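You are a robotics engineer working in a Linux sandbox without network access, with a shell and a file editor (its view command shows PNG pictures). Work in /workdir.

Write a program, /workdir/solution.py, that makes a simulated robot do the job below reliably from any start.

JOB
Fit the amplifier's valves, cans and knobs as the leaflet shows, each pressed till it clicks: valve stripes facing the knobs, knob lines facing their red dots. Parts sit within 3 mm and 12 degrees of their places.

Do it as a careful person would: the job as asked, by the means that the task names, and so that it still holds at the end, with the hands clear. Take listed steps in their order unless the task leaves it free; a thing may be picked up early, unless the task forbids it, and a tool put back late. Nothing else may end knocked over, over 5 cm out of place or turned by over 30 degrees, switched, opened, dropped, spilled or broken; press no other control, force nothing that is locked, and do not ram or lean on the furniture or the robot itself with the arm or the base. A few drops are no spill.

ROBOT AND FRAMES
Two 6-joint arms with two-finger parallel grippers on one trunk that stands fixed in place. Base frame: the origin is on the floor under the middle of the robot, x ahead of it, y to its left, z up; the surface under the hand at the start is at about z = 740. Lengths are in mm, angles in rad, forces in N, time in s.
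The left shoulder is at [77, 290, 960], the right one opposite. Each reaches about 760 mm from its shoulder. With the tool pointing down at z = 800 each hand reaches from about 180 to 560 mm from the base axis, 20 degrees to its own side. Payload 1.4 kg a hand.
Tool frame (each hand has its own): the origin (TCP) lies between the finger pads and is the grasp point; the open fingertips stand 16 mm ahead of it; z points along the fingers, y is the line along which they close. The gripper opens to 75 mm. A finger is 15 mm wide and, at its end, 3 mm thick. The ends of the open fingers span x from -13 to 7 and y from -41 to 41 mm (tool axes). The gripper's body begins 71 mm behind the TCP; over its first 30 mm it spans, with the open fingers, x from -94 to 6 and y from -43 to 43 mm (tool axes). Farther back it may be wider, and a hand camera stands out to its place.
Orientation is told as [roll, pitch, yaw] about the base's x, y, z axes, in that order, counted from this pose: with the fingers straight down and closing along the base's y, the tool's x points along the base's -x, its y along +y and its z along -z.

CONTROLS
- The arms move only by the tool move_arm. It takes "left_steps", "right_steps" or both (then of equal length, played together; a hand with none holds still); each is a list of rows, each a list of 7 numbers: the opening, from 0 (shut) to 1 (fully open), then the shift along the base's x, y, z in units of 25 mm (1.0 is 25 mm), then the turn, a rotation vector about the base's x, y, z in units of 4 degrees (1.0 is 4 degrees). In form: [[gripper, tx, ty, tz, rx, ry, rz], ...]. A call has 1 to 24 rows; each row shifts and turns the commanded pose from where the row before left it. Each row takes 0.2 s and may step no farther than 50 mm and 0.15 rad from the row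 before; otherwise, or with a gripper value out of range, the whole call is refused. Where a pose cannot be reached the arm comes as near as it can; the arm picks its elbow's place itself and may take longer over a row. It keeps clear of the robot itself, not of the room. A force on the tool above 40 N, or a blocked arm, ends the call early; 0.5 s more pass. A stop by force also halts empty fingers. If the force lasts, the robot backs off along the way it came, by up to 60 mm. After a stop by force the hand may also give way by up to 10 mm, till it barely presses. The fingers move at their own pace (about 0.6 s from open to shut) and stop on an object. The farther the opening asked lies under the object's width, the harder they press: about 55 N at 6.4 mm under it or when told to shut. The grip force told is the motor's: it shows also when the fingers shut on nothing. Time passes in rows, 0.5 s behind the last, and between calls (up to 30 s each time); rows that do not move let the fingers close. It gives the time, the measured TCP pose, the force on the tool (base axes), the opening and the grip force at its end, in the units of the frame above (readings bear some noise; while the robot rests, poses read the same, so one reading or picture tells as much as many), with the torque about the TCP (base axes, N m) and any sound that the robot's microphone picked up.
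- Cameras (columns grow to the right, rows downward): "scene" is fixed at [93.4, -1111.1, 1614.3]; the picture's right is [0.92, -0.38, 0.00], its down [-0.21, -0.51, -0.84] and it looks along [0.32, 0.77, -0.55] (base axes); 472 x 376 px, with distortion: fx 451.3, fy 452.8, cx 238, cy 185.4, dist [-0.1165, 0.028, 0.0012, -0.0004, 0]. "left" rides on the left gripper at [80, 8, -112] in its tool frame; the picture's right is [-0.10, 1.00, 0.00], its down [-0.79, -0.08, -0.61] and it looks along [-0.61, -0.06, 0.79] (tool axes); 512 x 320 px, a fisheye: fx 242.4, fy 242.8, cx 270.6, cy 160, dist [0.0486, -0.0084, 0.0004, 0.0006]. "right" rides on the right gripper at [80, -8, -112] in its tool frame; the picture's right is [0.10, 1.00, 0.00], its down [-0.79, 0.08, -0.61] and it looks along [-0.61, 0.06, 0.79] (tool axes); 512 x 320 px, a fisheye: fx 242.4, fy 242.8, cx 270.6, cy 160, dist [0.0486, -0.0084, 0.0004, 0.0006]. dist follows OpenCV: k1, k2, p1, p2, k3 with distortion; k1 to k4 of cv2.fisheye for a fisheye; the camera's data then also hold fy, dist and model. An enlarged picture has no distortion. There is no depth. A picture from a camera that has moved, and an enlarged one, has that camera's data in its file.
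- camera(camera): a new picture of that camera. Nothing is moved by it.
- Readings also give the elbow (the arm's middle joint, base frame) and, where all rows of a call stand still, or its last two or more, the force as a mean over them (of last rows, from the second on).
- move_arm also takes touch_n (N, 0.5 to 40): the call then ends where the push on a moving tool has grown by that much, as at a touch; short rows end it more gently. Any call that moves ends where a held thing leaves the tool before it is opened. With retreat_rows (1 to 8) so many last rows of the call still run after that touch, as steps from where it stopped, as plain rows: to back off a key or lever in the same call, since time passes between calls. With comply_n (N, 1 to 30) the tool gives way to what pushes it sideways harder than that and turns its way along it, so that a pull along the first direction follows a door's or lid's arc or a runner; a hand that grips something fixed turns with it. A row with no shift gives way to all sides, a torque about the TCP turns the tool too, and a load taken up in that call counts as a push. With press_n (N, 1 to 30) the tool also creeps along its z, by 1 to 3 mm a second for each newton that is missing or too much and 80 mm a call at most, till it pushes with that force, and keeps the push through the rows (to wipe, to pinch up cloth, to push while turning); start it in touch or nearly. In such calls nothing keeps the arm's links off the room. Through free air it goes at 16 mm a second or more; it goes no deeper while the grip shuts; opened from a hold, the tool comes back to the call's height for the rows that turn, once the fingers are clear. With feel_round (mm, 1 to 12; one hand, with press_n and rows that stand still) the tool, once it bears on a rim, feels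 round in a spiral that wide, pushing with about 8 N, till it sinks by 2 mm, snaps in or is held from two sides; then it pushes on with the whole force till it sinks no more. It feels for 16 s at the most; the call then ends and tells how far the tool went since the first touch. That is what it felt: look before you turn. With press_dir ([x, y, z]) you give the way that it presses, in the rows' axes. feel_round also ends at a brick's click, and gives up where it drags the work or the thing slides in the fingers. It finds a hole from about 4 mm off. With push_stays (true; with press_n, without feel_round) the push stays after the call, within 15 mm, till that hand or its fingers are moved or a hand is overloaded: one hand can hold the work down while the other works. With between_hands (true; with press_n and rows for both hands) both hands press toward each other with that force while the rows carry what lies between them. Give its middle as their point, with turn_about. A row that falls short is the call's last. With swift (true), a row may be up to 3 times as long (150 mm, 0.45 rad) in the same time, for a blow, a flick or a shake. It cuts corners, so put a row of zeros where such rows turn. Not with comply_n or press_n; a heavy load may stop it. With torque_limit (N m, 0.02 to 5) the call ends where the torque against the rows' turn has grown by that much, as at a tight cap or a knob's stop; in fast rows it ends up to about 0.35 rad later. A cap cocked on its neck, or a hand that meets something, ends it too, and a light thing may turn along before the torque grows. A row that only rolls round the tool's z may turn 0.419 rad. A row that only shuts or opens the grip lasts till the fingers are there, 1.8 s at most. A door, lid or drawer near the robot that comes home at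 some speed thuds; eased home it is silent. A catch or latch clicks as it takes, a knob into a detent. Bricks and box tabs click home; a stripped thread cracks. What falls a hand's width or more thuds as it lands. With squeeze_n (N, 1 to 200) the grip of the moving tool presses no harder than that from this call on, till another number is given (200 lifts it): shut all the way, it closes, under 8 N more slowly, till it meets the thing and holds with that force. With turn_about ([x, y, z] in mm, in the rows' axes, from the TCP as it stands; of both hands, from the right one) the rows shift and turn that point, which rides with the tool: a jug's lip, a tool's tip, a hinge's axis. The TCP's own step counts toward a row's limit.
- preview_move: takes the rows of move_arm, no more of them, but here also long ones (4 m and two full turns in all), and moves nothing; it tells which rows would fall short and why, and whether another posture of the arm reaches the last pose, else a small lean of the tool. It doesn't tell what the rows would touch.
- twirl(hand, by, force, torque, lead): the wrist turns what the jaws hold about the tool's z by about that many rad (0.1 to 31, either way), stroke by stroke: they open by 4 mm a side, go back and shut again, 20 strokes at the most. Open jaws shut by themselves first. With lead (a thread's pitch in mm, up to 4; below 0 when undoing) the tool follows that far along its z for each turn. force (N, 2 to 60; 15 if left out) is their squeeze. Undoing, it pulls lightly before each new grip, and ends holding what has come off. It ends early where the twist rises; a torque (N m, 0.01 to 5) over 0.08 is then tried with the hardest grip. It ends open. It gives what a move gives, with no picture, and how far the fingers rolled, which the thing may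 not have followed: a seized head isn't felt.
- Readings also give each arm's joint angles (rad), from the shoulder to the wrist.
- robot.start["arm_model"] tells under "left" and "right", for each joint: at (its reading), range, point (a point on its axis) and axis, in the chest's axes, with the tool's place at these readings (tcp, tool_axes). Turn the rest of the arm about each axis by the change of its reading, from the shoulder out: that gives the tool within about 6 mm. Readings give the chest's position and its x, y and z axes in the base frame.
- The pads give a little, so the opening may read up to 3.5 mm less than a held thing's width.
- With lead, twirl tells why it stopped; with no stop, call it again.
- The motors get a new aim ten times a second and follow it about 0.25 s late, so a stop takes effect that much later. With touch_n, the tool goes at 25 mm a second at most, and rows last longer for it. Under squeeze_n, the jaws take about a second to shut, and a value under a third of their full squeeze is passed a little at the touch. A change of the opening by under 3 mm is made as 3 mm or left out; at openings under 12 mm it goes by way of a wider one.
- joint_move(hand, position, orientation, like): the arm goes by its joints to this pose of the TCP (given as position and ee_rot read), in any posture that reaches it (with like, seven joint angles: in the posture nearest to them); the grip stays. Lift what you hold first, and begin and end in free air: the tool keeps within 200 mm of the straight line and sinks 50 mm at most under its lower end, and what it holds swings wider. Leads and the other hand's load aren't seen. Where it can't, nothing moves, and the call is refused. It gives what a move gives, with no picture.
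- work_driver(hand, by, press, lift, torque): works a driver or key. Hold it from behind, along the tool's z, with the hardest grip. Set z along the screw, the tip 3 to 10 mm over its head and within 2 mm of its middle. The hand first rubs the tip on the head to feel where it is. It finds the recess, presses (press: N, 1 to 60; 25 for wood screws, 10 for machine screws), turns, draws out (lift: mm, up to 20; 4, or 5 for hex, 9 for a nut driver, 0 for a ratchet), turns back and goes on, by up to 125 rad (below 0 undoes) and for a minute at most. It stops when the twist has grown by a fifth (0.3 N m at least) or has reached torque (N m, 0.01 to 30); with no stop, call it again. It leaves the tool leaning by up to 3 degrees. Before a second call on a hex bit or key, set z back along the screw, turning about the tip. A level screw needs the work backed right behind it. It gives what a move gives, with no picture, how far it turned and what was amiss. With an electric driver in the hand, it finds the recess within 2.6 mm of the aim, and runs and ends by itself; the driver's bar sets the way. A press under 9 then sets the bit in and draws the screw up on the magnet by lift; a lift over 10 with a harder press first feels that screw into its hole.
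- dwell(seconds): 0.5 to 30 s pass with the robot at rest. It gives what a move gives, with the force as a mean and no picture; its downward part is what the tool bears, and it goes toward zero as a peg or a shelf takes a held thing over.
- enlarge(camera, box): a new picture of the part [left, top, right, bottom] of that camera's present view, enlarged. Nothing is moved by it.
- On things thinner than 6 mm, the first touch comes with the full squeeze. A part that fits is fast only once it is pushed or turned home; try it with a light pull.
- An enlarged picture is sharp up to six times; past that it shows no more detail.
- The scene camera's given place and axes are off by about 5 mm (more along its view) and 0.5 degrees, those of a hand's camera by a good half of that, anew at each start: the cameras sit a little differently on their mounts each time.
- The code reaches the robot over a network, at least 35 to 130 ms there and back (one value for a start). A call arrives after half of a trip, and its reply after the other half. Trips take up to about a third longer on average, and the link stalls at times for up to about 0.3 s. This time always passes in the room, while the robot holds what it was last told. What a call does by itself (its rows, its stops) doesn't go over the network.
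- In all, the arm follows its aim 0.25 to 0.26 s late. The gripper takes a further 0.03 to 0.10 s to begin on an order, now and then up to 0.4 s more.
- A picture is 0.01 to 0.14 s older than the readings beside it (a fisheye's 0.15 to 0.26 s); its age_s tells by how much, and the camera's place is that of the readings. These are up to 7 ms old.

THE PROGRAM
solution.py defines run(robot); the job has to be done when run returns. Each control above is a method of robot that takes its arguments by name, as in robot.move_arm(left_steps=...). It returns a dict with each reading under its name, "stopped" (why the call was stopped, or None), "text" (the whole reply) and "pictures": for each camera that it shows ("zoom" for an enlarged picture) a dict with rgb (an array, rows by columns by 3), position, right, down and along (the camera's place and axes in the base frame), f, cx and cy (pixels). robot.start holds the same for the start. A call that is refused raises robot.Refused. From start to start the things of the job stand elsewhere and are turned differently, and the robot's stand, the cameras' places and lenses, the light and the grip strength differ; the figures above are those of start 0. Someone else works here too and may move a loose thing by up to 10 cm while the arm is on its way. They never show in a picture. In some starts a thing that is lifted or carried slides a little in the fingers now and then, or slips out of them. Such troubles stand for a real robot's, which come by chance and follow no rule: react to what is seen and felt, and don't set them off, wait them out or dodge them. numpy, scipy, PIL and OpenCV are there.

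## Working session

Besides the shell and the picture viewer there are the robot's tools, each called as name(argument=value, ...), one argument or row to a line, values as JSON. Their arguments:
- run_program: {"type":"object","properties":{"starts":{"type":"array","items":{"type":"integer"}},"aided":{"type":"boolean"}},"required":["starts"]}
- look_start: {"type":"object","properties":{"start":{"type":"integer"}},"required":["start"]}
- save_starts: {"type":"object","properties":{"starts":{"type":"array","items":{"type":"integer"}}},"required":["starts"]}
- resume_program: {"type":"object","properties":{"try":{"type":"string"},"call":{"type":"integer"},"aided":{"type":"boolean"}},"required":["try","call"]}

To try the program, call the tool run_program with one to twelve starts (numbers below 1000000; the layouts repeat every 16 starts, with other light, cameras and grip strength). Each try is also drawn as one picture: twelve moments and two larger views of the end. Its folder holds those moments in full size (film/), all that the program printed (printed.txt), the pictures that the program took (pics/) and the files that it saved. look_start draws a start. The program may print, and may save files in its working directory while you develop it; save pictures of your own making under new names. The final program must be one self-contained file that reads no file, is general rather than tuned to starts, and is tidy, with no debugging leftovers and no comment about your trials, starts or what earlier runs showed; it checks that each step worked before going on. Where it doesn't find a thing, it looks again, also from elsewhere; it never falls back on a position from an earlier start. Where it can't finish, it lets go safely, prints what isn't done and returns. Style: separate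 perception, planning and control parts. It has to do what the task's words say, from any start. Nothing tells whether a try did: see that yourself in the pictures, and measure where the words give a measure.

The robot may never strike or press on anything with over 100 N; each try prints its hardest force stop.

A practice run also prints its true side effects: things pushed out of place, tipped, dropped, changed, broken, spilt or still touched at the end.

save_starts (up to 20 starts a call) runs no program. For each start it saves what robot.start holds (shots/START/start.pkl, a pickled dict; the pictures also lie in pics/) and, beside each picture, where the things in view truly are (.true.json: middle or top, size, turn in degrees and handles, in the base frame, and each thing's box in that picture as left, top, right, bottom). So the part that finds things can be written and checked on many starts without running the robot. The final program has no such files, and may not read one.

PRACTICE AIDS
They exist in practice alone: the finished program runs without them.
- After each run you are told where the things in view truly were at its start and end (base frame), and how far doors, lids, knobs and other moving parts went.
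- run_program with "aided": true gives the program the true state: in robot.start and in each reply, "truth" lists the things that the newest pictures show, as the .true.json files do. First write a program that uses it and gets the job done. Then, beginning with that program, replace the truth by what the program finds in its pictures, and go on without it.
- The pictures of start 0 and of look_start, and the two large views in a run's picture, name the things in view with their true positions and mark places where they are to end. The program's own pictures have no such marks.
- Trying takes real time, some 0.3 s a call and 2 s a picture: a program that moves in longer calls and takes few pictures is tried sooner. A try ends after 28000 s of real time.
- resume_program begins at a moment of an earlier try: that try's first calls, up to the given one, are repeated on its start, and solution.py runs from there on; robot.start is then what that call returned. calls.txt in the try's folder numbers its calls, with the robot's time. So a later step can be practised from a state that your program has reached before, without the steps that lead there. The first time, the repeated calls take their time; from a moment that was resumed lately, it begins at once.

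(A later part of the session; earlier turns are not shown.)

View /workdir/view/scenes0.png

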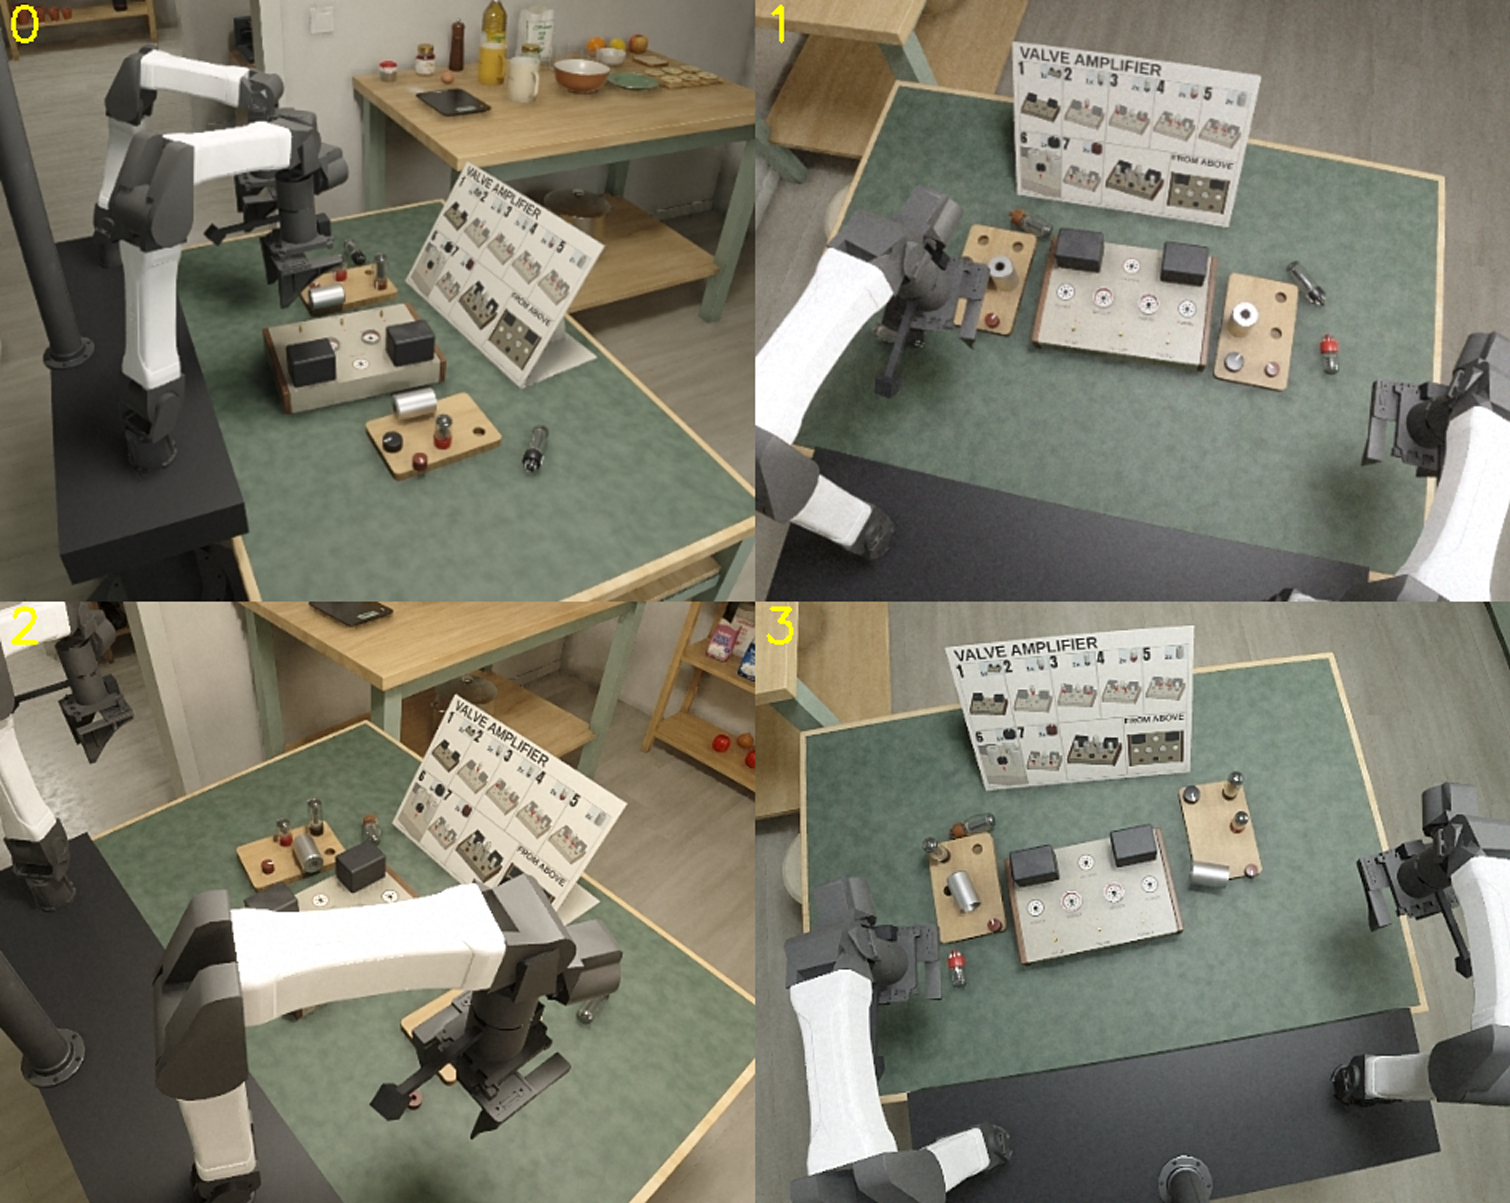

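View /workdir/view/scenes1.png

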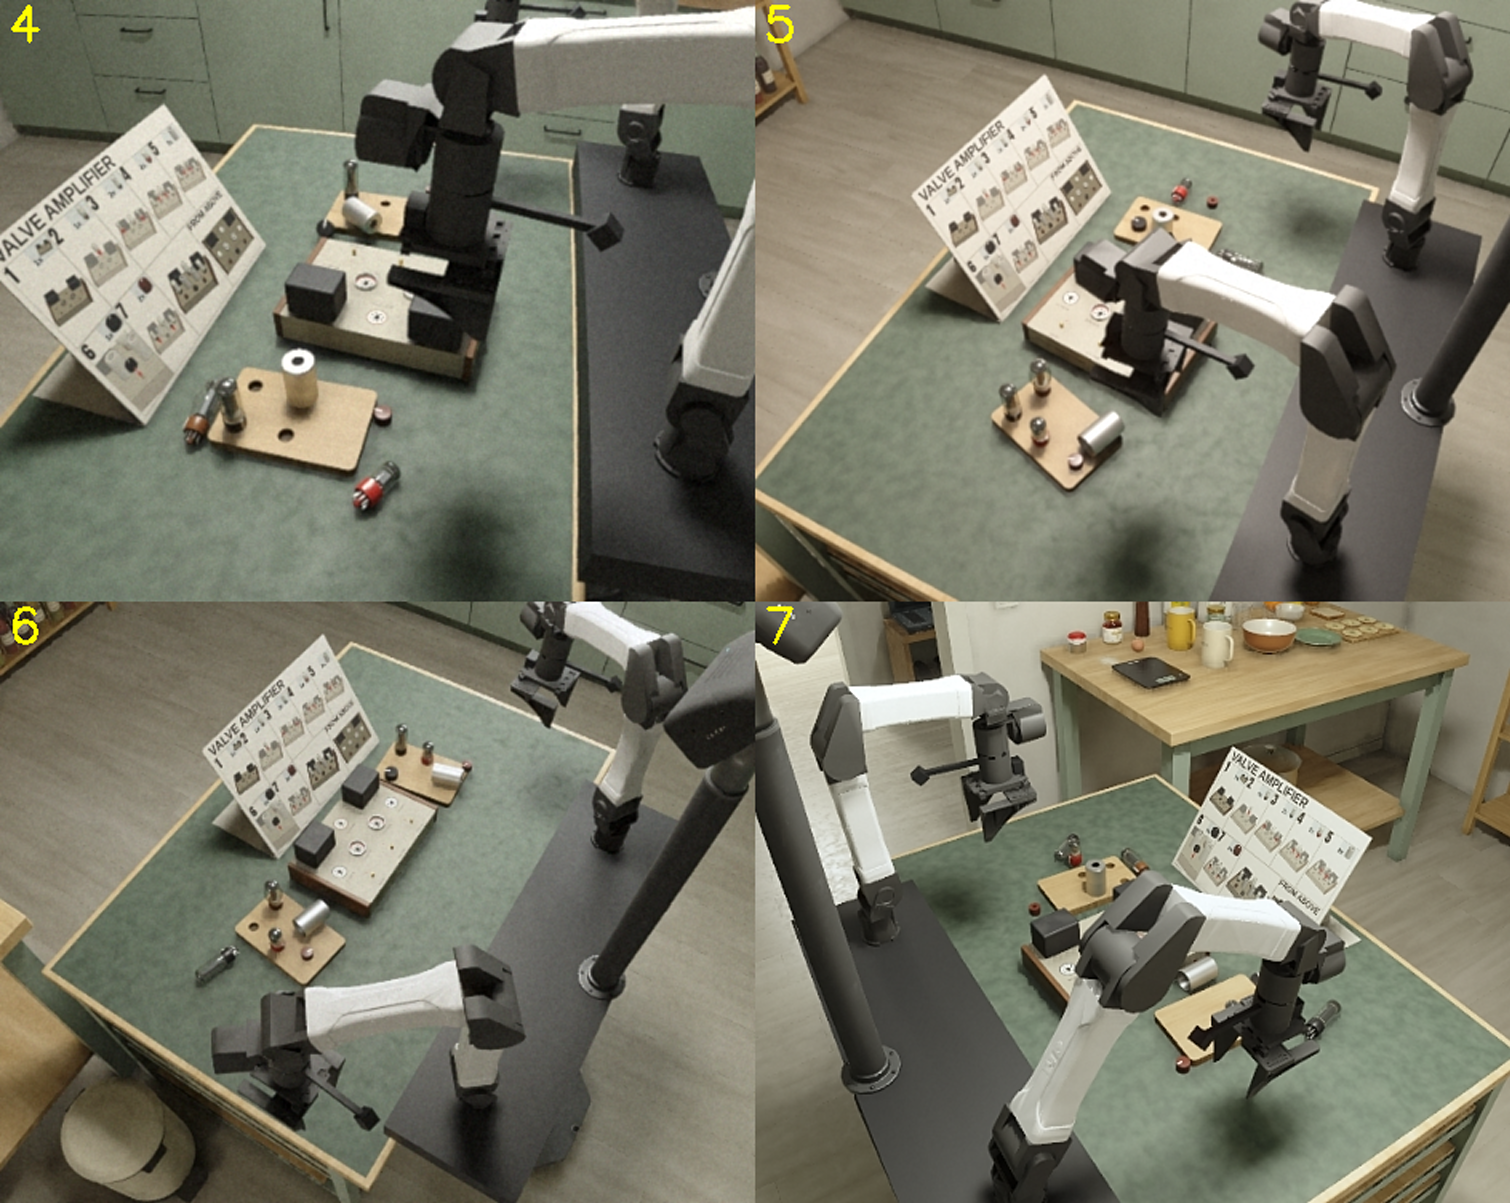

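View /workdir/view/scenes2.png

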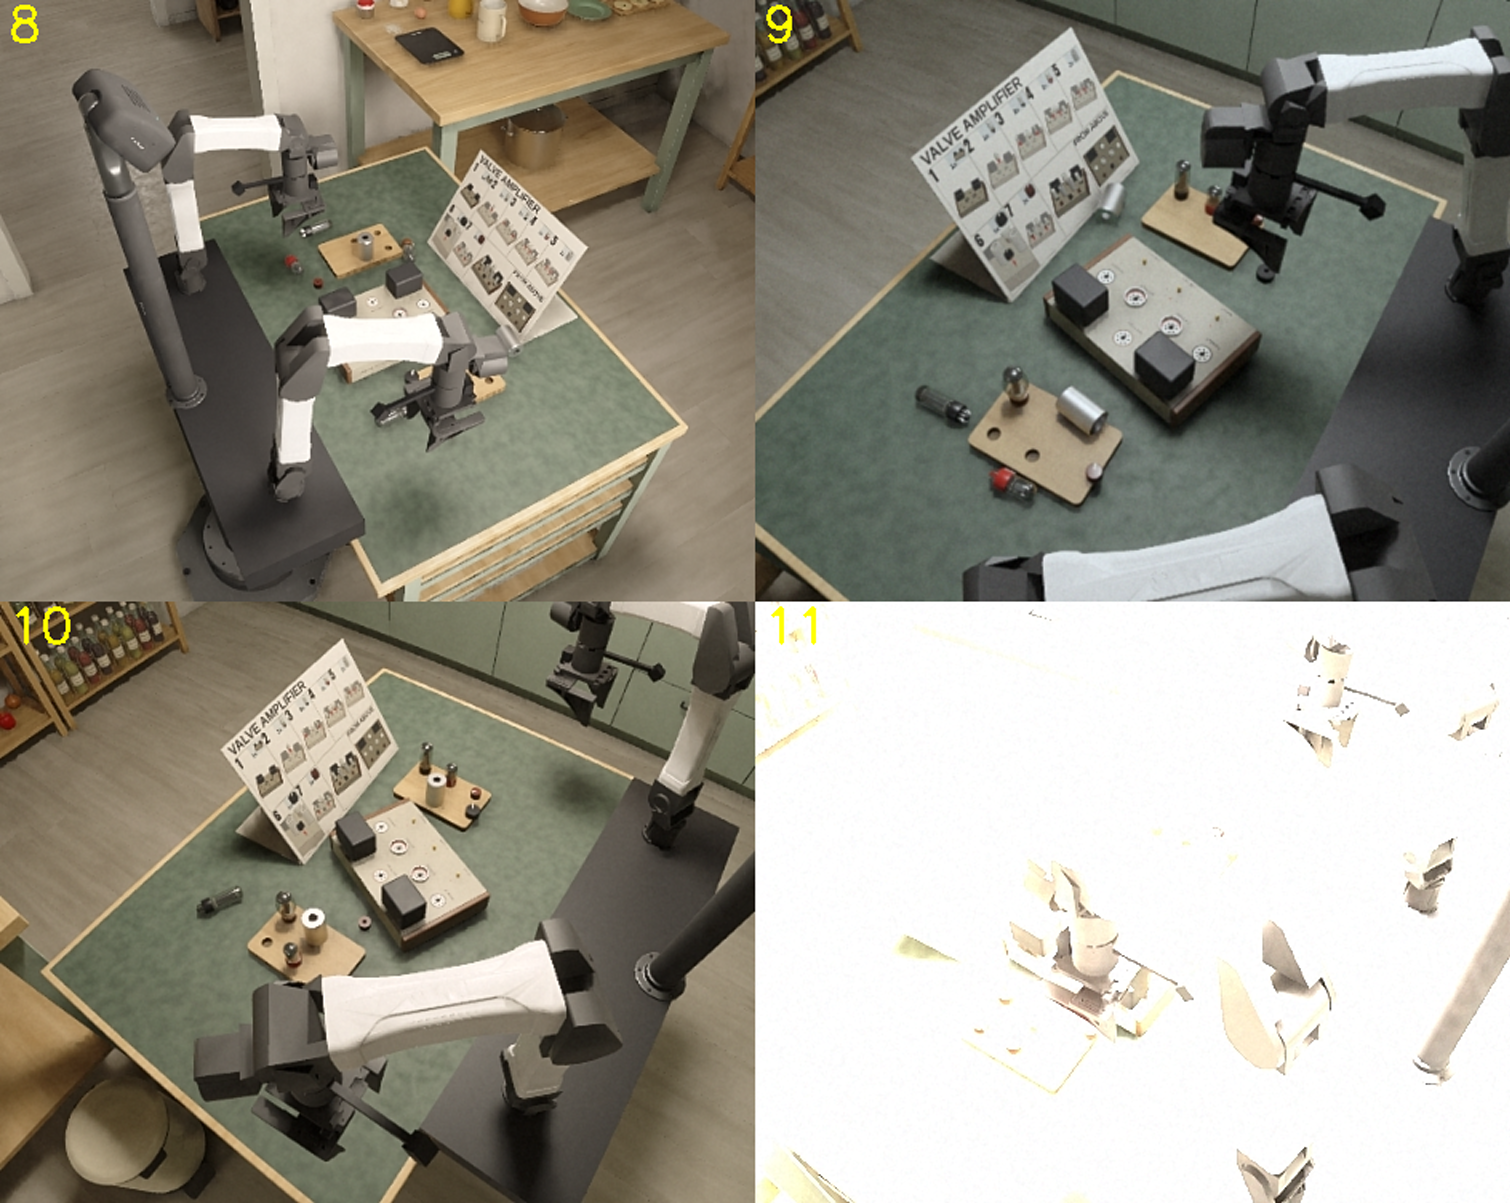

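View /workdir/view/scenes3.png

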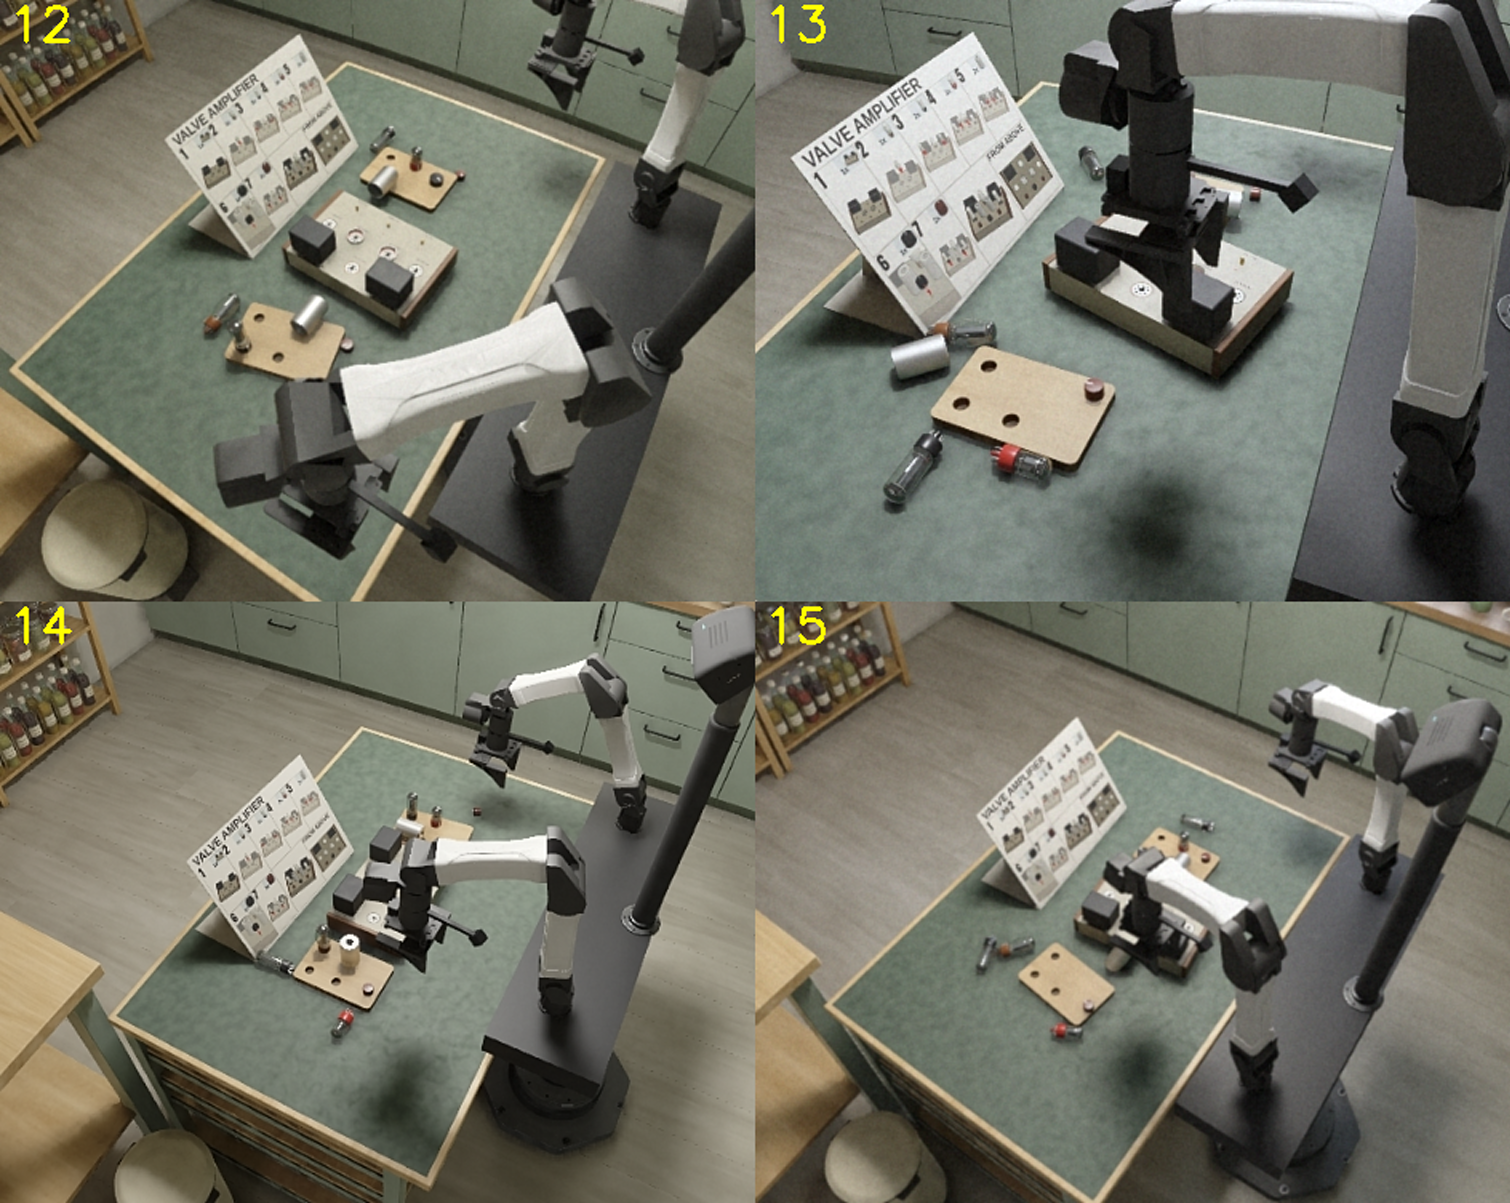

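```bash
cd /workdir; cat > solution.py <<'E'
import numpy as np, cv2
def run(robot):
    print(robot.start.keys())
    boxes=[(155,20,240,85),(235,25,320,95),(155,75,240,135),(230,85,310,145),(170,135,295,235),(280,160,370,250),(120,125,200,215)]
    for i,b in enumerate(boxes):
        r=robot.enlarge(camera='scene',box=list(b))
        p=r['pictures']['zoom']
        print(r['text'])
        print({k:(v if k!='rgb' else v.shape) for k,v in p.items()})
        cv2.imwrite(f'z{i}.png',p['rgb'][...,::-1])
E
```

```text
(no output)
```

run_program(
  starts=[1],
)

```text
start 1: the program ran to its end; ended at 1 s after 7 calls; force stops 0; side effects: none; picture: runs/002_start1/film.png
truly, at the start (base frame, mm): valve amplifier middle [523.0, 10.0, 796.0], turned -87.0 degrees; rectifier valve middle [648.0, 225.0, 759.0], turned 91.0 degrees; power valve middle [383.0, 405.0, 755.0], turned 178.0 degrees; power valve middle [632.0, -310.0, 755.0], turned -5.0 degrees; driver valve middle [525.0, 304.0, 781.0], turned -75.0 degrees; driver valve middle [506.0, -365.0, 755.0], turned -87.0 degrees; screening can middle [525.0, 236.0, 792.0], turned -90.0 degrees; screening can middle [525.0, -196.0, 792.0], turned -90.0 degrees; tone knob middle [443.0, 240.0, 767.0], turned -120.0 degrees; volume knob middle [455.0, -196.0, 767.0], turned -120.0 degrees; tone knob middle [455.0, -264.0, 767.0], turned -35.0 degrees; valve board middle [525.0, 270.0, 749.0], turned -90.0 degrees; knob board middle [525.0, -230.0, 749.0], turned -90.0 degrees
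truly, at the end (base frame, mm): valve amplifier middle [523.0, 10.0, 796.0], turned -87.0 degrees; rectifier valve middle [648.0, 225.0, 759.0], turned 91.0 degrees; power valve middle [383.0, 405.0, 755.0], turned 178.0 degrees; power valve middle [632.0, -310.0, 755.0], turned -5.0 degrees; driver valve middle [525.0, 304.0, 781.0], turned -75.0 degrees; driver valve middle [506.0, -365.0, 755.0], turned -87.0 degrees; screening can middle [525.0, 236.0, 792.0], turned -90.0 degrees; screening can middle [525.0, -196.0, 792.0], turned -90.0 degrees; tone knob middle [443.0, 240.0, 767.0], turned -120.0 degrees; volume knob middle [455.0, -196.0, 767.0], turned -120.0 degrees; tone knob middle [455.0, -264.0, 767.0], turned -35.0 degrees; valve board middle [525.0, 270.0, 749.0], turned -90.0 degrees; knob board middle [525.0, -230.0, 749.0], turned -90.0 degrees
'text', 'time', 'left_position', 'left_ee_rot', 'left_ft_force', 'left_wrist_torque', 'left_gripper_width', 'left_gripper_force', 'left_joint angles', 'left_elbow', 'right_position', 'right_ee_rot', 'right_ft_force', 'right_wrist_torque', 'right_gripper_width', 'right_gripper_force', 'right_joint angles', 'right_elbow', 'chest position', 'chest axes', 'pictures', 'arm_model'])
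5.40 times; it has an f, cx and cy of its own
{'position': array([ 171.3,  -69.7, 1813.6]), 'right': array([ 0.2071, -0.9783,  0.    ]), 'down': array([-0.9249, -0.1958, -0.3261]), 'along': array([ 0.319 ,  0.0675, -0.9454]), 'f': 2058.6, 'cx': 460.6, 'cy': 918.9, 'age_s': 0.034, 'rgb': (376, 472, 3)}
5.11 times; it has an f, cx and cy of its own
{'position': array([ 171.3,  -69.7, 1813.6]), 'right': array([ 0.2071, -0.9783,  0.    ]), 'down': array([-0.9249, -0.1958, -0.3261]), 'along': array([ 0.319 ,  0.0675, -0.9454]), 'f': 1949.0, 'cx': 28.3, 'cy': 840.5, 'age_s': 0.034, 'rgb': (376, 472, 3)}
5.47 times; it has an f, cx and cy of its own
{'position': array([ 171.3,  -69.7, 1813.6]), 'right': array([ 0.2071, -0.9783,  0.    ]), 'down': array([-0.9249, -0.1958, -0.3261]), 'along': array([ 0.319 ,  0.0675, -0.9454]), 'f': 2085.7, 'cx': 460.9, 'cy': 631.8, 'age_s': 0.034, 'rgb': (376, 472, 3)}
5.83 times; it has an f, cx and cy of its own
{'position': array([ 171.3,  -69.7, 1813.6]), 'right': array([ 0.2071, -0.9783,  0.    ]), 'down': array([-0.9249, -0.1958, -0.3261]), 'along': array([ 0.319 ,  0.0675, -0.9454]), 'f': 2222.9, 'cx': 46.8, 'cy': 601.5, 'age_s': 0.024, 'rgb': (376, 472, 3)}
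3.75 times; it has an f, cx and cy of its own
{'position': array([ 171.3,  -69.7, 1813.6]), 'right': array([ 0.2071, -0.9783,  0.    ]), 'down': array([-0.9249, -0.1958, -0.3261]), 'along': array([ 0.319 ,  0.0675, -0.9454]), 'f': 1431.1, 'cx': 256.7, 'cy': 189.7, 'age_s': 0.047, 'rgb': (376, 472, 3)}
4.13 times; it has an f, cx and cy of its own
{'position': array([ 171.3,  -69.7, 1813.6]), 'right': array([ 0.2071, -0.9783,  0.    ]), 'down': array([-0.9249, -0.1958, -0.3261]), 'along': array([ 0.319 ,  0.0675, -0.9454]), 'f': 1573.7, 'cx': -128.1, 'cy': 106.3, 'age_s': 0.047, 'rgb': (376, 472, 3)}
4.14 times; it has an f, cx and cy of its own
{'position': array([ 171.3,  -69.7, 1813.6]), 'right': array([ 0.2071, -0.9783,  0.    ]), 'down': array([-0.9249, -0.1958, -0.3261]), 'along': array([ 0.319 ,  0.0675, -0.9454]), 'f': 1578.2, 'cx': 562.3, 'cy': 253.0, 'age_s': 0.046, 'rgb': (376, 472, 3)}
```

```bash
cd /workdir; ls runs/002_start1 runs/002_start1/*/; cat runs/002_start1/calls.txt; python3 -c "
import cv2,numpy as np
z=[cv2.imread(f'runs/002_start1/z{i}.png') for i in range(7)]
m=np.vstack([np.hstack(z[:2]),np.hstack(z[2:4])]);cv2.imwrite('view/a.png',cv2.resize(m,None,fx=1.6,fy=1.6,interpolation=cv2.INTER_CUBIC))
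m=np.hstack(z[4:]);cv2.imwrite('view/b.png',cv2.resize(m,None,fx=1.3,fy=1.3,interpolation=cv2.INTER_CUBIC))"
```

```text
runs/002_start1:
calls.txt
film
film.png
pics
printed.txt
solution.py
z0.png
z1.png
z2.png
z3.png
z4.png
z5.png
z6.png

runs/002_start1/film/:
00_0s.png
01_0s.png
02_0s.png
03_0s.png
04_0s.png
05_0s.png
06_1s.png
07_1s.png
08_1s.png
09_1s.png
10_1s.png
11_1s.png

runs/002_start1/pics/:
000_left.json
000_left.png
000_right.json
000_right.png
000_scene.json
000_scene.png
001_zoom.json
001_zoom.png
002_zoom.json
002_zoom.png
003_zoom.json
003_zoom.png
004_zoom.json
004_zoom.png
005_zoom.json
005_zoom.png
006_zoom.json
006_zoom.png
007_zoom.json
007_zoom.png
1 0.1 s enlarge
2 0.2 s enlarge
3 0.3 s enlarge
4 0.3 s enlarge
5 0.4 s enlarge
6 0.5 s enlarge
7 0.6 s enlarge
```

View /workdir/view/a.png

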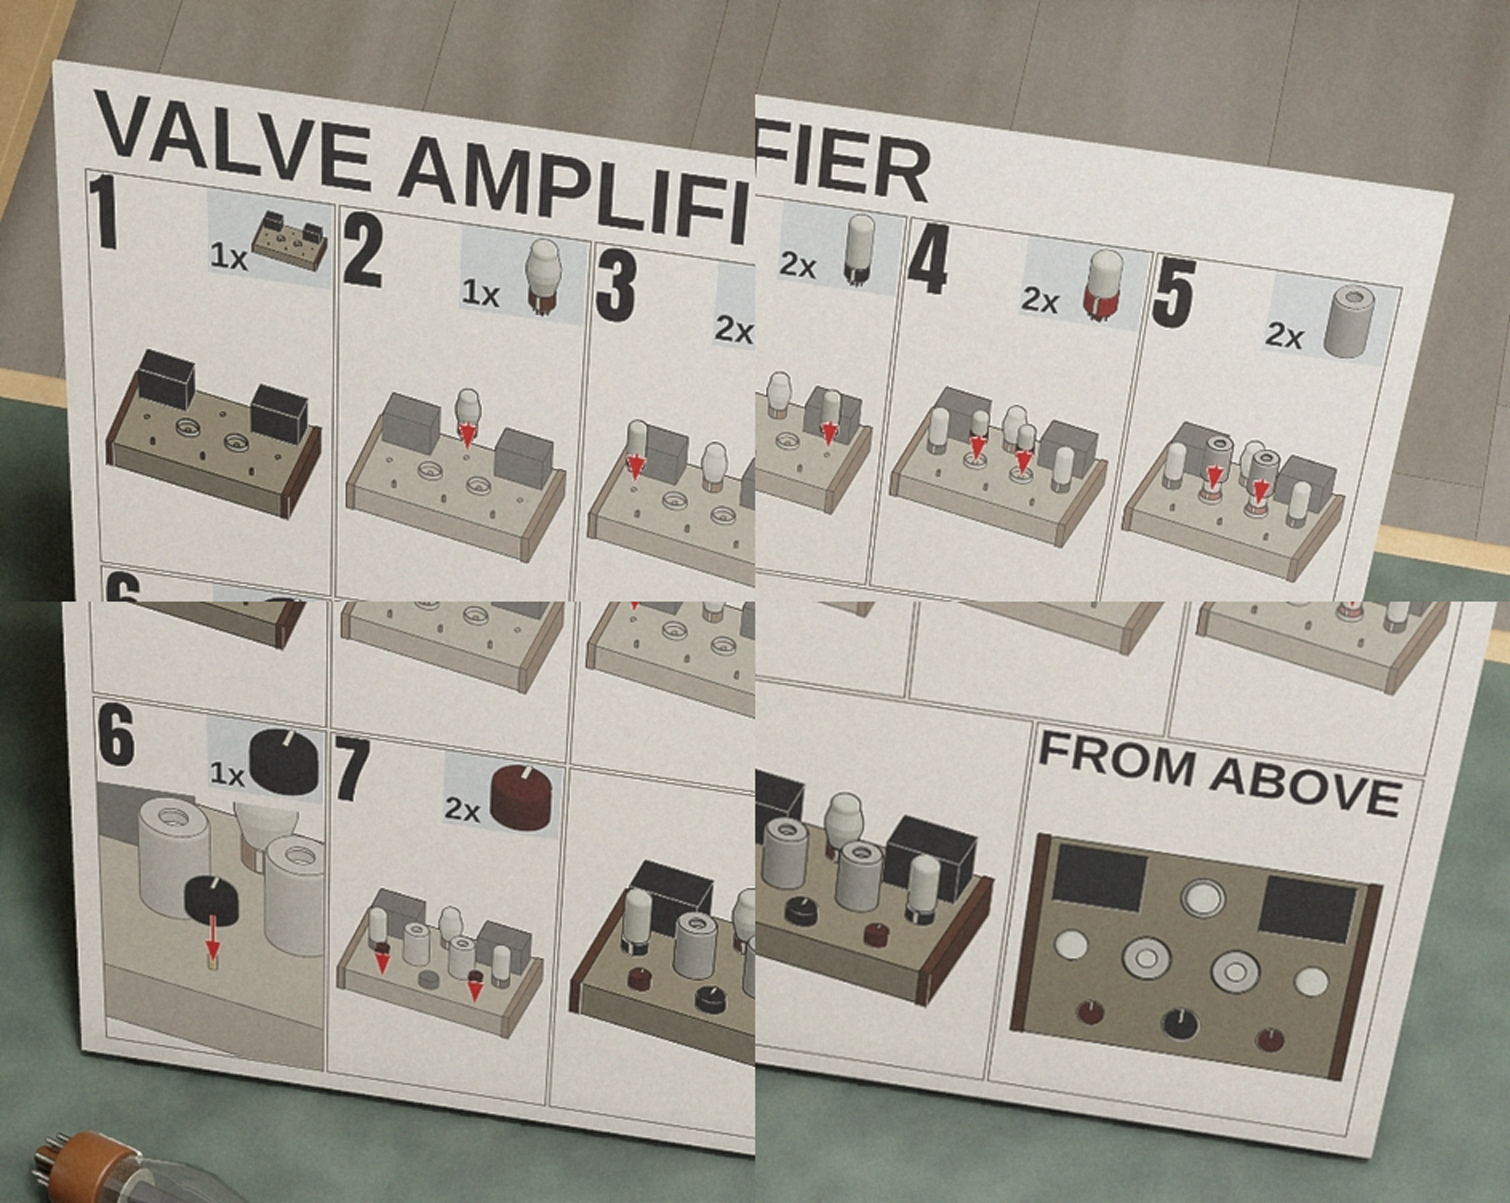

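View /workdir/view/b.png

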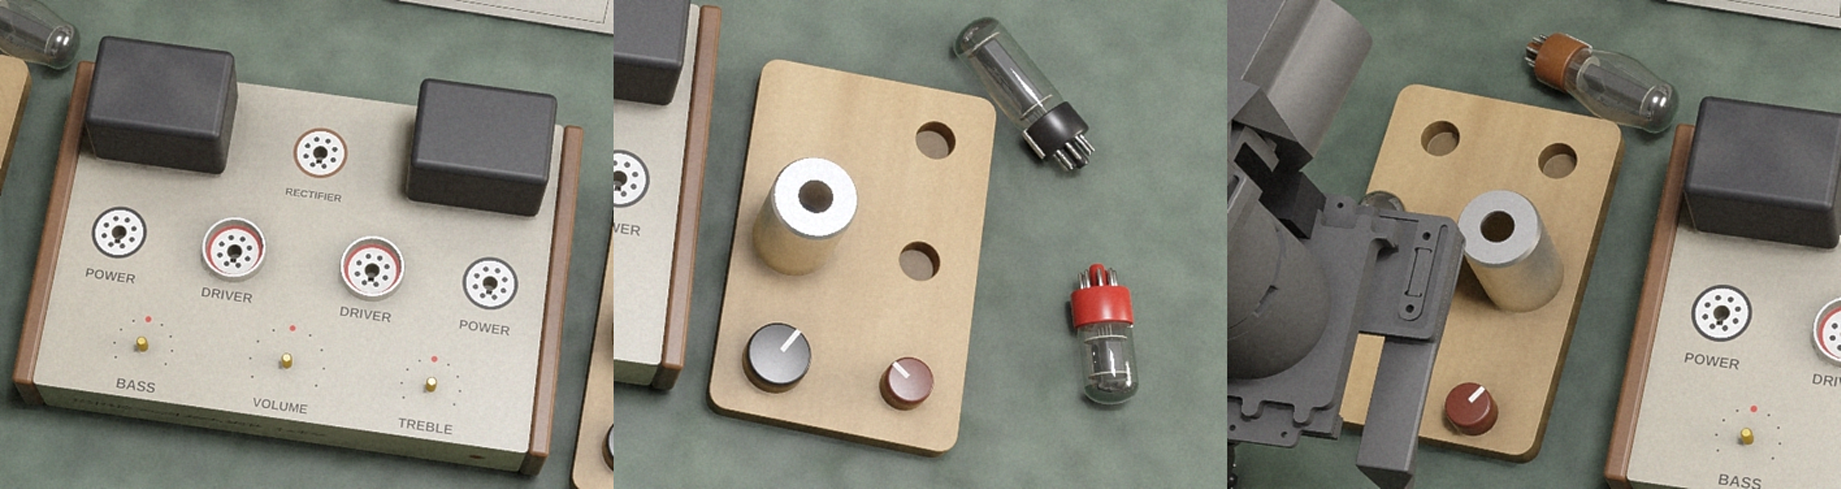

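```bash
cd /workdir; cat > solution.py <<'E'
import numpy as np, cv2, time, os, sys, pickle
from scipy.spatial.transform import Rotation as Rot
def run(robot):
    print(os.getcwd(), os.path.exists('/workdir/dev'), os.cpu_count(), sys.version, [m for m in dir(robot) if not m.startswith('_')])
    s=robot.start
    print(s['text']); print(s.get('truth'))
    t=time.time()
    r=robot.preview_move(left_steps=[[1,4,-4,0,0,0,0],[1,30,0,0,0,0,0]])
    print(time.time()-t, r)
    t=time.time()
    p=np.array(s['left_position']); d=(np.array([430,60,960])-p)/25
    r=robot.move_arm(left_steps=[[1,*(d/10),0,0,0]]*10)
    print(time.time()-t, r['text'], list(r['pictures'].keys()), r.keys())
    for k in range(3):
        t=time.time()
        r=robot.move_arm(left_steps=[[1,0,0,0,0,0,0]])
        print(time.time()-t, r['time'], r['left_position'], r['left_ee_rot'], r['left_ft_force'], list(r['pictures'].keys()))
    for k in range(6):
        t=time.time()
        r=robot.move_arm(left_steps=[[1,0.04,0,0,0,0,0]])
        print(time.time()-t, r['time'], r['left_position'], r['left_ee_rot'], r['left_ft_force'], list(r['pictures'].keys()))
    t=time.time(); r=robot.camera(camera='left'); print(time.time()-t, r['text'], r.keys())
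    t=time.time(); r=robot.enlarge(camera='left',box=[150,40,390,190]); print(time.time()-t, r['text'], {k:(v if k!='rgb' else v.shape) for k,v in r['pictures']['zoom'].items()})
    t=time.time(); r=robot.enlarge(camera='left',box=[0,0,512,320]); print(time.time()-t, r['text'], {k:(v if k!='rgb' else v.shape) for k,v in r['pictures']['zoom'].items()})
    t=time.time(); r=robot.enlarge(camera='left',box=[0,100,120,175]); print(time.time()-t, r['text'], {k:(v if k!='rgb' else v.shape) for k,v in r['pictures']['zoom'].items()})
    t=time.time(); r=robot.dwell(seconds=0.5); print(time.time()-t, r['text'])
E
```

```text
(no output)
```

run_program(
  starts=[1],
  aided=true,
)

```text
start 1: the program ran to its end; ended at 11 s after 16 calls; force stops 0; side effects: none; picture: runs/003_start1/film.png
truly, at the start (base frame, mm): valve amplifier middle [523.0, 10.0, 796.0], turned -87.0 degrees; rectifier valve middle [648.0, 225.0, 759.0], turned 91.0 degrees; power valve middle [383.0, 405.0, 755.0], turned 178.0 degrees; power valve middle [632.0, -310.0, 755.0], turned -5.0 degrees; driver valve middle [525.0, 304.0, 781.0], turned -75.0 degrees; driver valve middle [506.0, -365.0, 755.0], turned -87.0 degrees; screening can middle [525.0, 236.0, 792.0], turned -90.0 degrees; screening can middle [525.0, -196.0, 792.0], turned -90.0 degrees; tone knob middle [443.0, 240.0, 767.0], turned -120.0 degrees; volume knob middle [455.0, -196.0, 767.0], turned -120.0 degrees; tone knob middle [455.0, -264.0, 767.0], turned -35.0 degrees; valve board middle [525.0, 270.0, 749.0], turned -90.0 degrees; knob board middle [525.0, -230.0, 749.0], turned -90.0 degrees
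truly, at the end (base frame, mm): valve amplifier middle [523.0, 10.0, 796.0], turned -87.0 degrees; rectifier valve middle [648.0, 225.0, 759.0], turned 91.0 degrees; power valve middle [383.0, 405.0, 755.0], turned 178.0 degrees; power valve middle [632.0, -310.0, 755.0], turned -5.0 degrees; driver valve middle [525.0, 304.0, 781.0], turned -75.0 degrees; driver valve middle [506.0, -365.0, 755.0], turned -87.0 degrees; screening can middle [525.0, 236.0, 792.0], turned -90.0 degrees; screening can middle [525.0, -196.0, 792.0], turned -90.0 degrees; tone knob middle [443.0, 240.0, 767.0], turned -120.0 degrees; volume knob middle [455.0, -196.0, 767.0], turned -120.0 degrees; tone knob middle [455.0, -264.0, 767.0], turned -35.0 degrees; valve board middle [525.0, 270.0, 749.0], turned -90.0 degrees; knob board middle [525.0, -230.0, 749.0], turned -90.0 degrees; amplifier leaflet middle [812.0, 64.0, 873.0], turned -88.0 degrees
2.0, 1.2, -0.5] []
0.699195384979248 4.7 [408.6, 104.0, 968.0] [-0.011, 0.016, -0.004] [-2.9, 1.3, -0.9] []
0.6569554805755615 5.5 [409.5, 103.5, 967.6] [-0.011, 0.018, -0.005] [-8.4, 5.3, -3.4] []
1.0238680839538574 6.3 [409.9, 103.6, 967.8] [-0.011, 0.016, -0.004] [0.0, 0.0, 0.8] []
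0.6623897552490234 7.1 [410.2, 103.6, 966.9] [-0.011, 0.016, -0.004] [-2.4, 0.8, -1.0] []
0.7162294387817383 7.9 [410.2, 103.6, 967.0] [-0.011, 0.016, -0.004] [-2.4, 1.4, -1.2] []
0.736621618270874 8.7 [412.9, 102.9, 966.4] [-0.012, 0.007, -0.002] [1.9, -0.4, 0.5] []
0.7249600887298584 9.4 [413.2, 103.3, 966.3] [-0.012, 0.009, -0.002] [-0.7, 0.0, -0.4] []
1.0240812301635742 taken dict_keys(['stopped', 'text', 'taken', 'truth', 'pictures'])
0.7561962604522705 1.83 times; it has an f, cx and cy of its own {'position': array([ 334.6,  111.9, 1078.8]), 'right': array([ 0.0989,  0.995 , -0.0113]), 'down': array([ 0.7916, -0.0718,  0.6068]), 'along': array([ 0.603 , -0.0689, -0.7947]), 'f': 442.8, 'cx': 257.3, 'cy': 354.2, 'age_s': 0.188, 'rgb': (512, 512, 3)}
0.8521115779876709 0.49 times; it has an f, cx and cy of its own {'position': array([ 334.6,  111.9, 1078.8]), 'right': array([ 0.0989,  0.995 , -0.0113]), 'down': array([ 0.7916, -0.0718,  0.6068]), 'along': array([ 0.603 , -0.0689, -0.7947]), 'f': 119.4, 'cx': 255.8, 'cy': 255.8, 'age_s': 0.178, 'rgb': (512, 512, 3)}
0.5797610282897949 1.80 times; it has an f, cx and cy of its own {'position': array([ 334.6,  111.9, 1078.8]), 'right': array([ 0.0989,  0.995 , -0.0113]), 'down': array([ 0.7916, -0.0718,  0.6068]), 'along': array([ 0.603 , -0.0689, -0.7947]), 'f': 435.3, 'cx': 816.9, 'cy': 324.4, 'age_s': 0.168, 'rgb': (512, 512, 3)}
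0.8755109310150146 time: 10.9
left_position: [413.3, 103.3, 966.3]
left_ee_rot: [-0.012, 0.009, -0.002]
left_ft_force: [-0.1, 0.0, -0.1]
left_mean force: [-0.72, 0.12, -0.27]
left_wrist_torque: [0.01, 0.01, 0.0]
left_gripper_width: 75.0
left_gripper_force: 0.0
left_joint angles: [0.456, 0.733, 0.0, 0.876, 1.534, 1.557, 0.454]
left_elbow: [236.8, 214.0, 1155.9]
right_position: [296.0, -408.0, 989.0]
right_ee_rot: [-0.011, 0.0, -0.002]
right_ft_force: [0.1, 0.1, 0.2]
right_mean force: [-0.09, -0.12, 0.04]
right_wrist_torque: [-0.01, 0.01, -0.02]
right_gripper_width: 75.0
right_gripper_force: 0.1
right_joint angles: [-0.363, 0.103, 0.0, 1.682, 1.354, 1.581, -0.361]
right_elbow: [103.8, -317.0, 1222.8]
chest position: [-0.0, 0.1, 960.1]
chest axes: [[1.0, 0.0, 0.0], [0.0, 1.0, 0.0], [0.0, 0.0, 1.0]]
```

```bash
cd /workdir; cut -c1-900 runs/003_start1/printed.txt | head -60 | grep -v '^right_\|^chest'; ls runs/003_start1/pics; python3 -c "
import cv2,numpy as np,glob
f=sorted(glob.glob('runs/003_start1/pics/*.png'))[3:]
print(f)
z=[cv2.imread(i) for i in f]
z=[np.pad(a,((0,512-a.shape[0]),(0,512-a.shape[1]),(0,0))) for a in z]
cv2.imwrite('view/a.png',np.hstack(z[:3]))"
```

```text
/workdir/runs/003_start1 True 2 3.13.15 (main, Aug  5 2026, 12:25:43) [GCC 15.3.0] ['Refused', 'start']
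time: 0.0
left_position: [346.0, 233.8, 989.4]
left_ee_rot: [-0.007, 0.018, -0.002]
left_ft_force: [0.0, -0.3, -0.6]
left_wrist_torque: [0.0, 0.0, 0.01]
left_gripper_width: 75.0
left_gripper_force: 0.1
left_joint angles: [0.194, 0.264, 0.0, 1.492, 1.403, 1.56, 0.19]
left_elbow: [147.2, 283.0, 1215.0]
[{'name': 'valve amplifier', 'centre': [523.0, 10.0, 796.0], 'size': [304.0, 202.0, 113.0], 'yaw': -87.0, 'tilt': 0, 'foot_top_z': [740.0, 853.0]}, {'name': 'rectifier valve', 'centre': [648.0, 225.0, 759.0], 'size': [39.0, 39.0, 98.0], 'yaw': 91.0, 'tilt': 84, 'foot_top_z': [733.0, 784.0]}, {'name': 'power valve', 'centre': [383.0, 405.0, 755.0], 'size': [30.0, 30.0, 100.0], 'yaw': 178.0, 'tilt': 90, 'foot_top_z': [733.0, 777.0]}, {'name': 'power valve', 'centre': [632.0, -310.0, 755.0], 'size': [30.0, 30.0, 100.0], 'yaw': -5.0, 'tilt': 90, 'foot_top_z': [739.0, 771.0]}, {'name': 'driver valve', 'centre': [525.0, 304.0, 781.0], 'size': [30.0, 30.0, 74.0], 'yaw': -75.0, 'tilt': 0, 'foot_top_z': [744.0, 818.0]}, {'name': 'driver valve', 'centre': [506.0, -365.0, 755.0], 'size': [30.0, 30.0, 74.0], 'yaw': -87.0, 'tilt': 92, 'foot_top_z': [736.0, 774.0]}, {'name': 'screening can', 'centre':
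0.23800158500671387 {'stopped': None, 'text': 'left hand would fall short: row 1, 2 (row 1: joint 4 at its end (1 is at the shoulder); short by 57.0 mm and 0.0 rad; no clear posture reaches the last pose from here)', 'left hand would fall short': 'row 1, 2 (row 1: joint 4 at its end (1 is at the shoulder); short by 57.0 mm and 0.0 rad; no clear posture reaches the last pose from here)', 'truth': [{'name': 'valve amplifier', 'centre': [523.0, 10.0, 796.0], 'size': [304.0, 202.0, 113.0], 'yaw': -87.0, 'tilt': 0, 'foot_top_z': [740.0, 853.0]}, {'name': 'rectifier valve', 'centre': [648.0, 225.0, 759.0], 'size': [39.0, 39.0, 98.0], 'yaw': 91.0, 'tilt': 84, 'foot_top_z': [733.0, 784.0]}, {'name': 'power valve', 'centre': [383.0, 405.0, 755.0], 'size': [30.0, 30.0, 100.0], 'yaw': 178.0, 'tilt': 90, 'foot_top_z': [733.0, 777.0]}, {'name': 'power valve', 'centre': [632.0, -310.0, 755.0], 'size':
1.842519998550415 time: 2.4
left_position: [407.7, 104.7, 967.7]
left_ee_rot: [-0.009, 0.019, -0.004]
left_ft_force: [-7.8, 3.7, -3.1]
left_wrist_torque: [0.0, -0.03, 0.0]
left_gripper_width: 75.0
left_gripper_force: 0.0
left_joint angles: [0.457, 0.716, 0.0, 0.906, 1.534, 1.555, 0.452]
left_elbow: [233.0, 214.8, 1159.1]
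left hand out of reach, approached as far as the arm can: row 8 (row 8: joint 4 at its end (1 is at the shoulder); short by 9.0 mm and 0.0 rad)
left joints allow a turn about the tool's z of: [0.175, -1.571]
0.6641170978546143 3.1 [408.6, 104.1, 968.0] [-0.011, 0.016, -0.004] [-2.4, 2.0, -1.1] []
0.640648365020752 3.9 [408.6, 104.0, 968.0] [-0.011, 0.016, -0.004] [-2.0, 1.2, -0.5] []
0.699195384979248 4.7 [408.6, 104.0, 968.0] [-0.011, 0.016, -0.004] [-2.9, 1.3, -0.9] []
0.6569554805755615 5.5 [409.5, 103.5, 967.6] [-0.011, 0.018, -0.005] [-8.4, 5.3, -3.4] []
1.0238680839538574 6.3 [409.9, 103.6, 967.8] [-0.011, 0.016, -0.004] [0.0, 0.0, 0.8] []
0.6623897552490234 7.1 [410.2, 103.6, 966.9] [-0.011, 0.016, -0.004] [-2.4, 0.8, -1.0] []
0.7162294387817383 7.9 [410.2, 103.6, 967.0] [-0.011, 0.016, -0.004] [-2.4, 1.4, -1.2] []
0.736621618270874 8.7 [412.9, 102.9, 966.4] [-0.012, 0.007, -0.002] [1.9, -0.4, 0.5] []
0.7249600887298584 9.4 [413.2, 103.3, 966.3] [-0.012, 0.009, -0.002] [-0.7, 0.0, -0.4] []
1.0240812301635742 taken dict_keys(['stopped', 'text', 'taken', 'truth', 'pictures'])
0.7561962604522705 1.83 times; it has an f, cx and cy of its own {'position': array([ 334.6,  111.9, 1078.8]), 'right': array([ 0.0989,  0.995 , -0.0113]), 'down': array([ 0.7916, -0.0718,  0.6068]), 'along': array([ 0.603 , -0.0689, -0.7947]), 'f': 442.8, 'cx': 257.3, 'cy': 354.2, 'age_s': 0.188, 'rgb': (512, 512, 3)}
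0.8521115779876709 0.49 times; it has an f, cx and cy of its own {'position': array([ 334.6,  111.9, 1078.8]), 'right': array([ 0.0989,  0.995 , -0.0113]), 'down': array([ 0.7916, -0.0718,  0.6068]), 'along': array([ 0.603 , -0.0689, -0.7947]), 'f': 119.4, 'cx': 255.8, 'cy': 255.8, 'age_s': 0.178, 'rgb': (512, 512, 3)}
0.5797610282897949 1.80 times; it has an f, cx and cy of its own {'position': array([ 334.6,  111.9, 1078.8]), 'right': array([ 0.0989,  0.995 , -0.0113]), 'down': array([ 0.7916, -0.0718,  0.6068]), 'along': array([ 0.603 , -0.0689, -0.7947]), 'f': 435.3, 'cx': 816.9, 'cy': 324.4, 'age_s': 0.168, 'rgb': (512, 512, 3)}
0.8755109310150146 time: 10.9
left_position: [413.3, 103.3, 966.3]
left_ee_rot: [-0.012, 0.009, -0.002]
left_ft_force: [-0.1, 0.0, -0.1]
000_left.json
000_left.png
000_right.json
000_right.png
000_scene.json
000_scene.png
013_left.json
013_left.png
014_zoom.json
014_zoom.png
015_zoom.json
015_zoom.png
016_zoom.json
016_zoom.png
['runs/003_start1/pics/013_left.png', 'runs/003_start1/pics/014_zoom.png', 'runs/003_start1/pics/015_zoom.png', 'runs/003_start1/pics/016_zoom.png']
```

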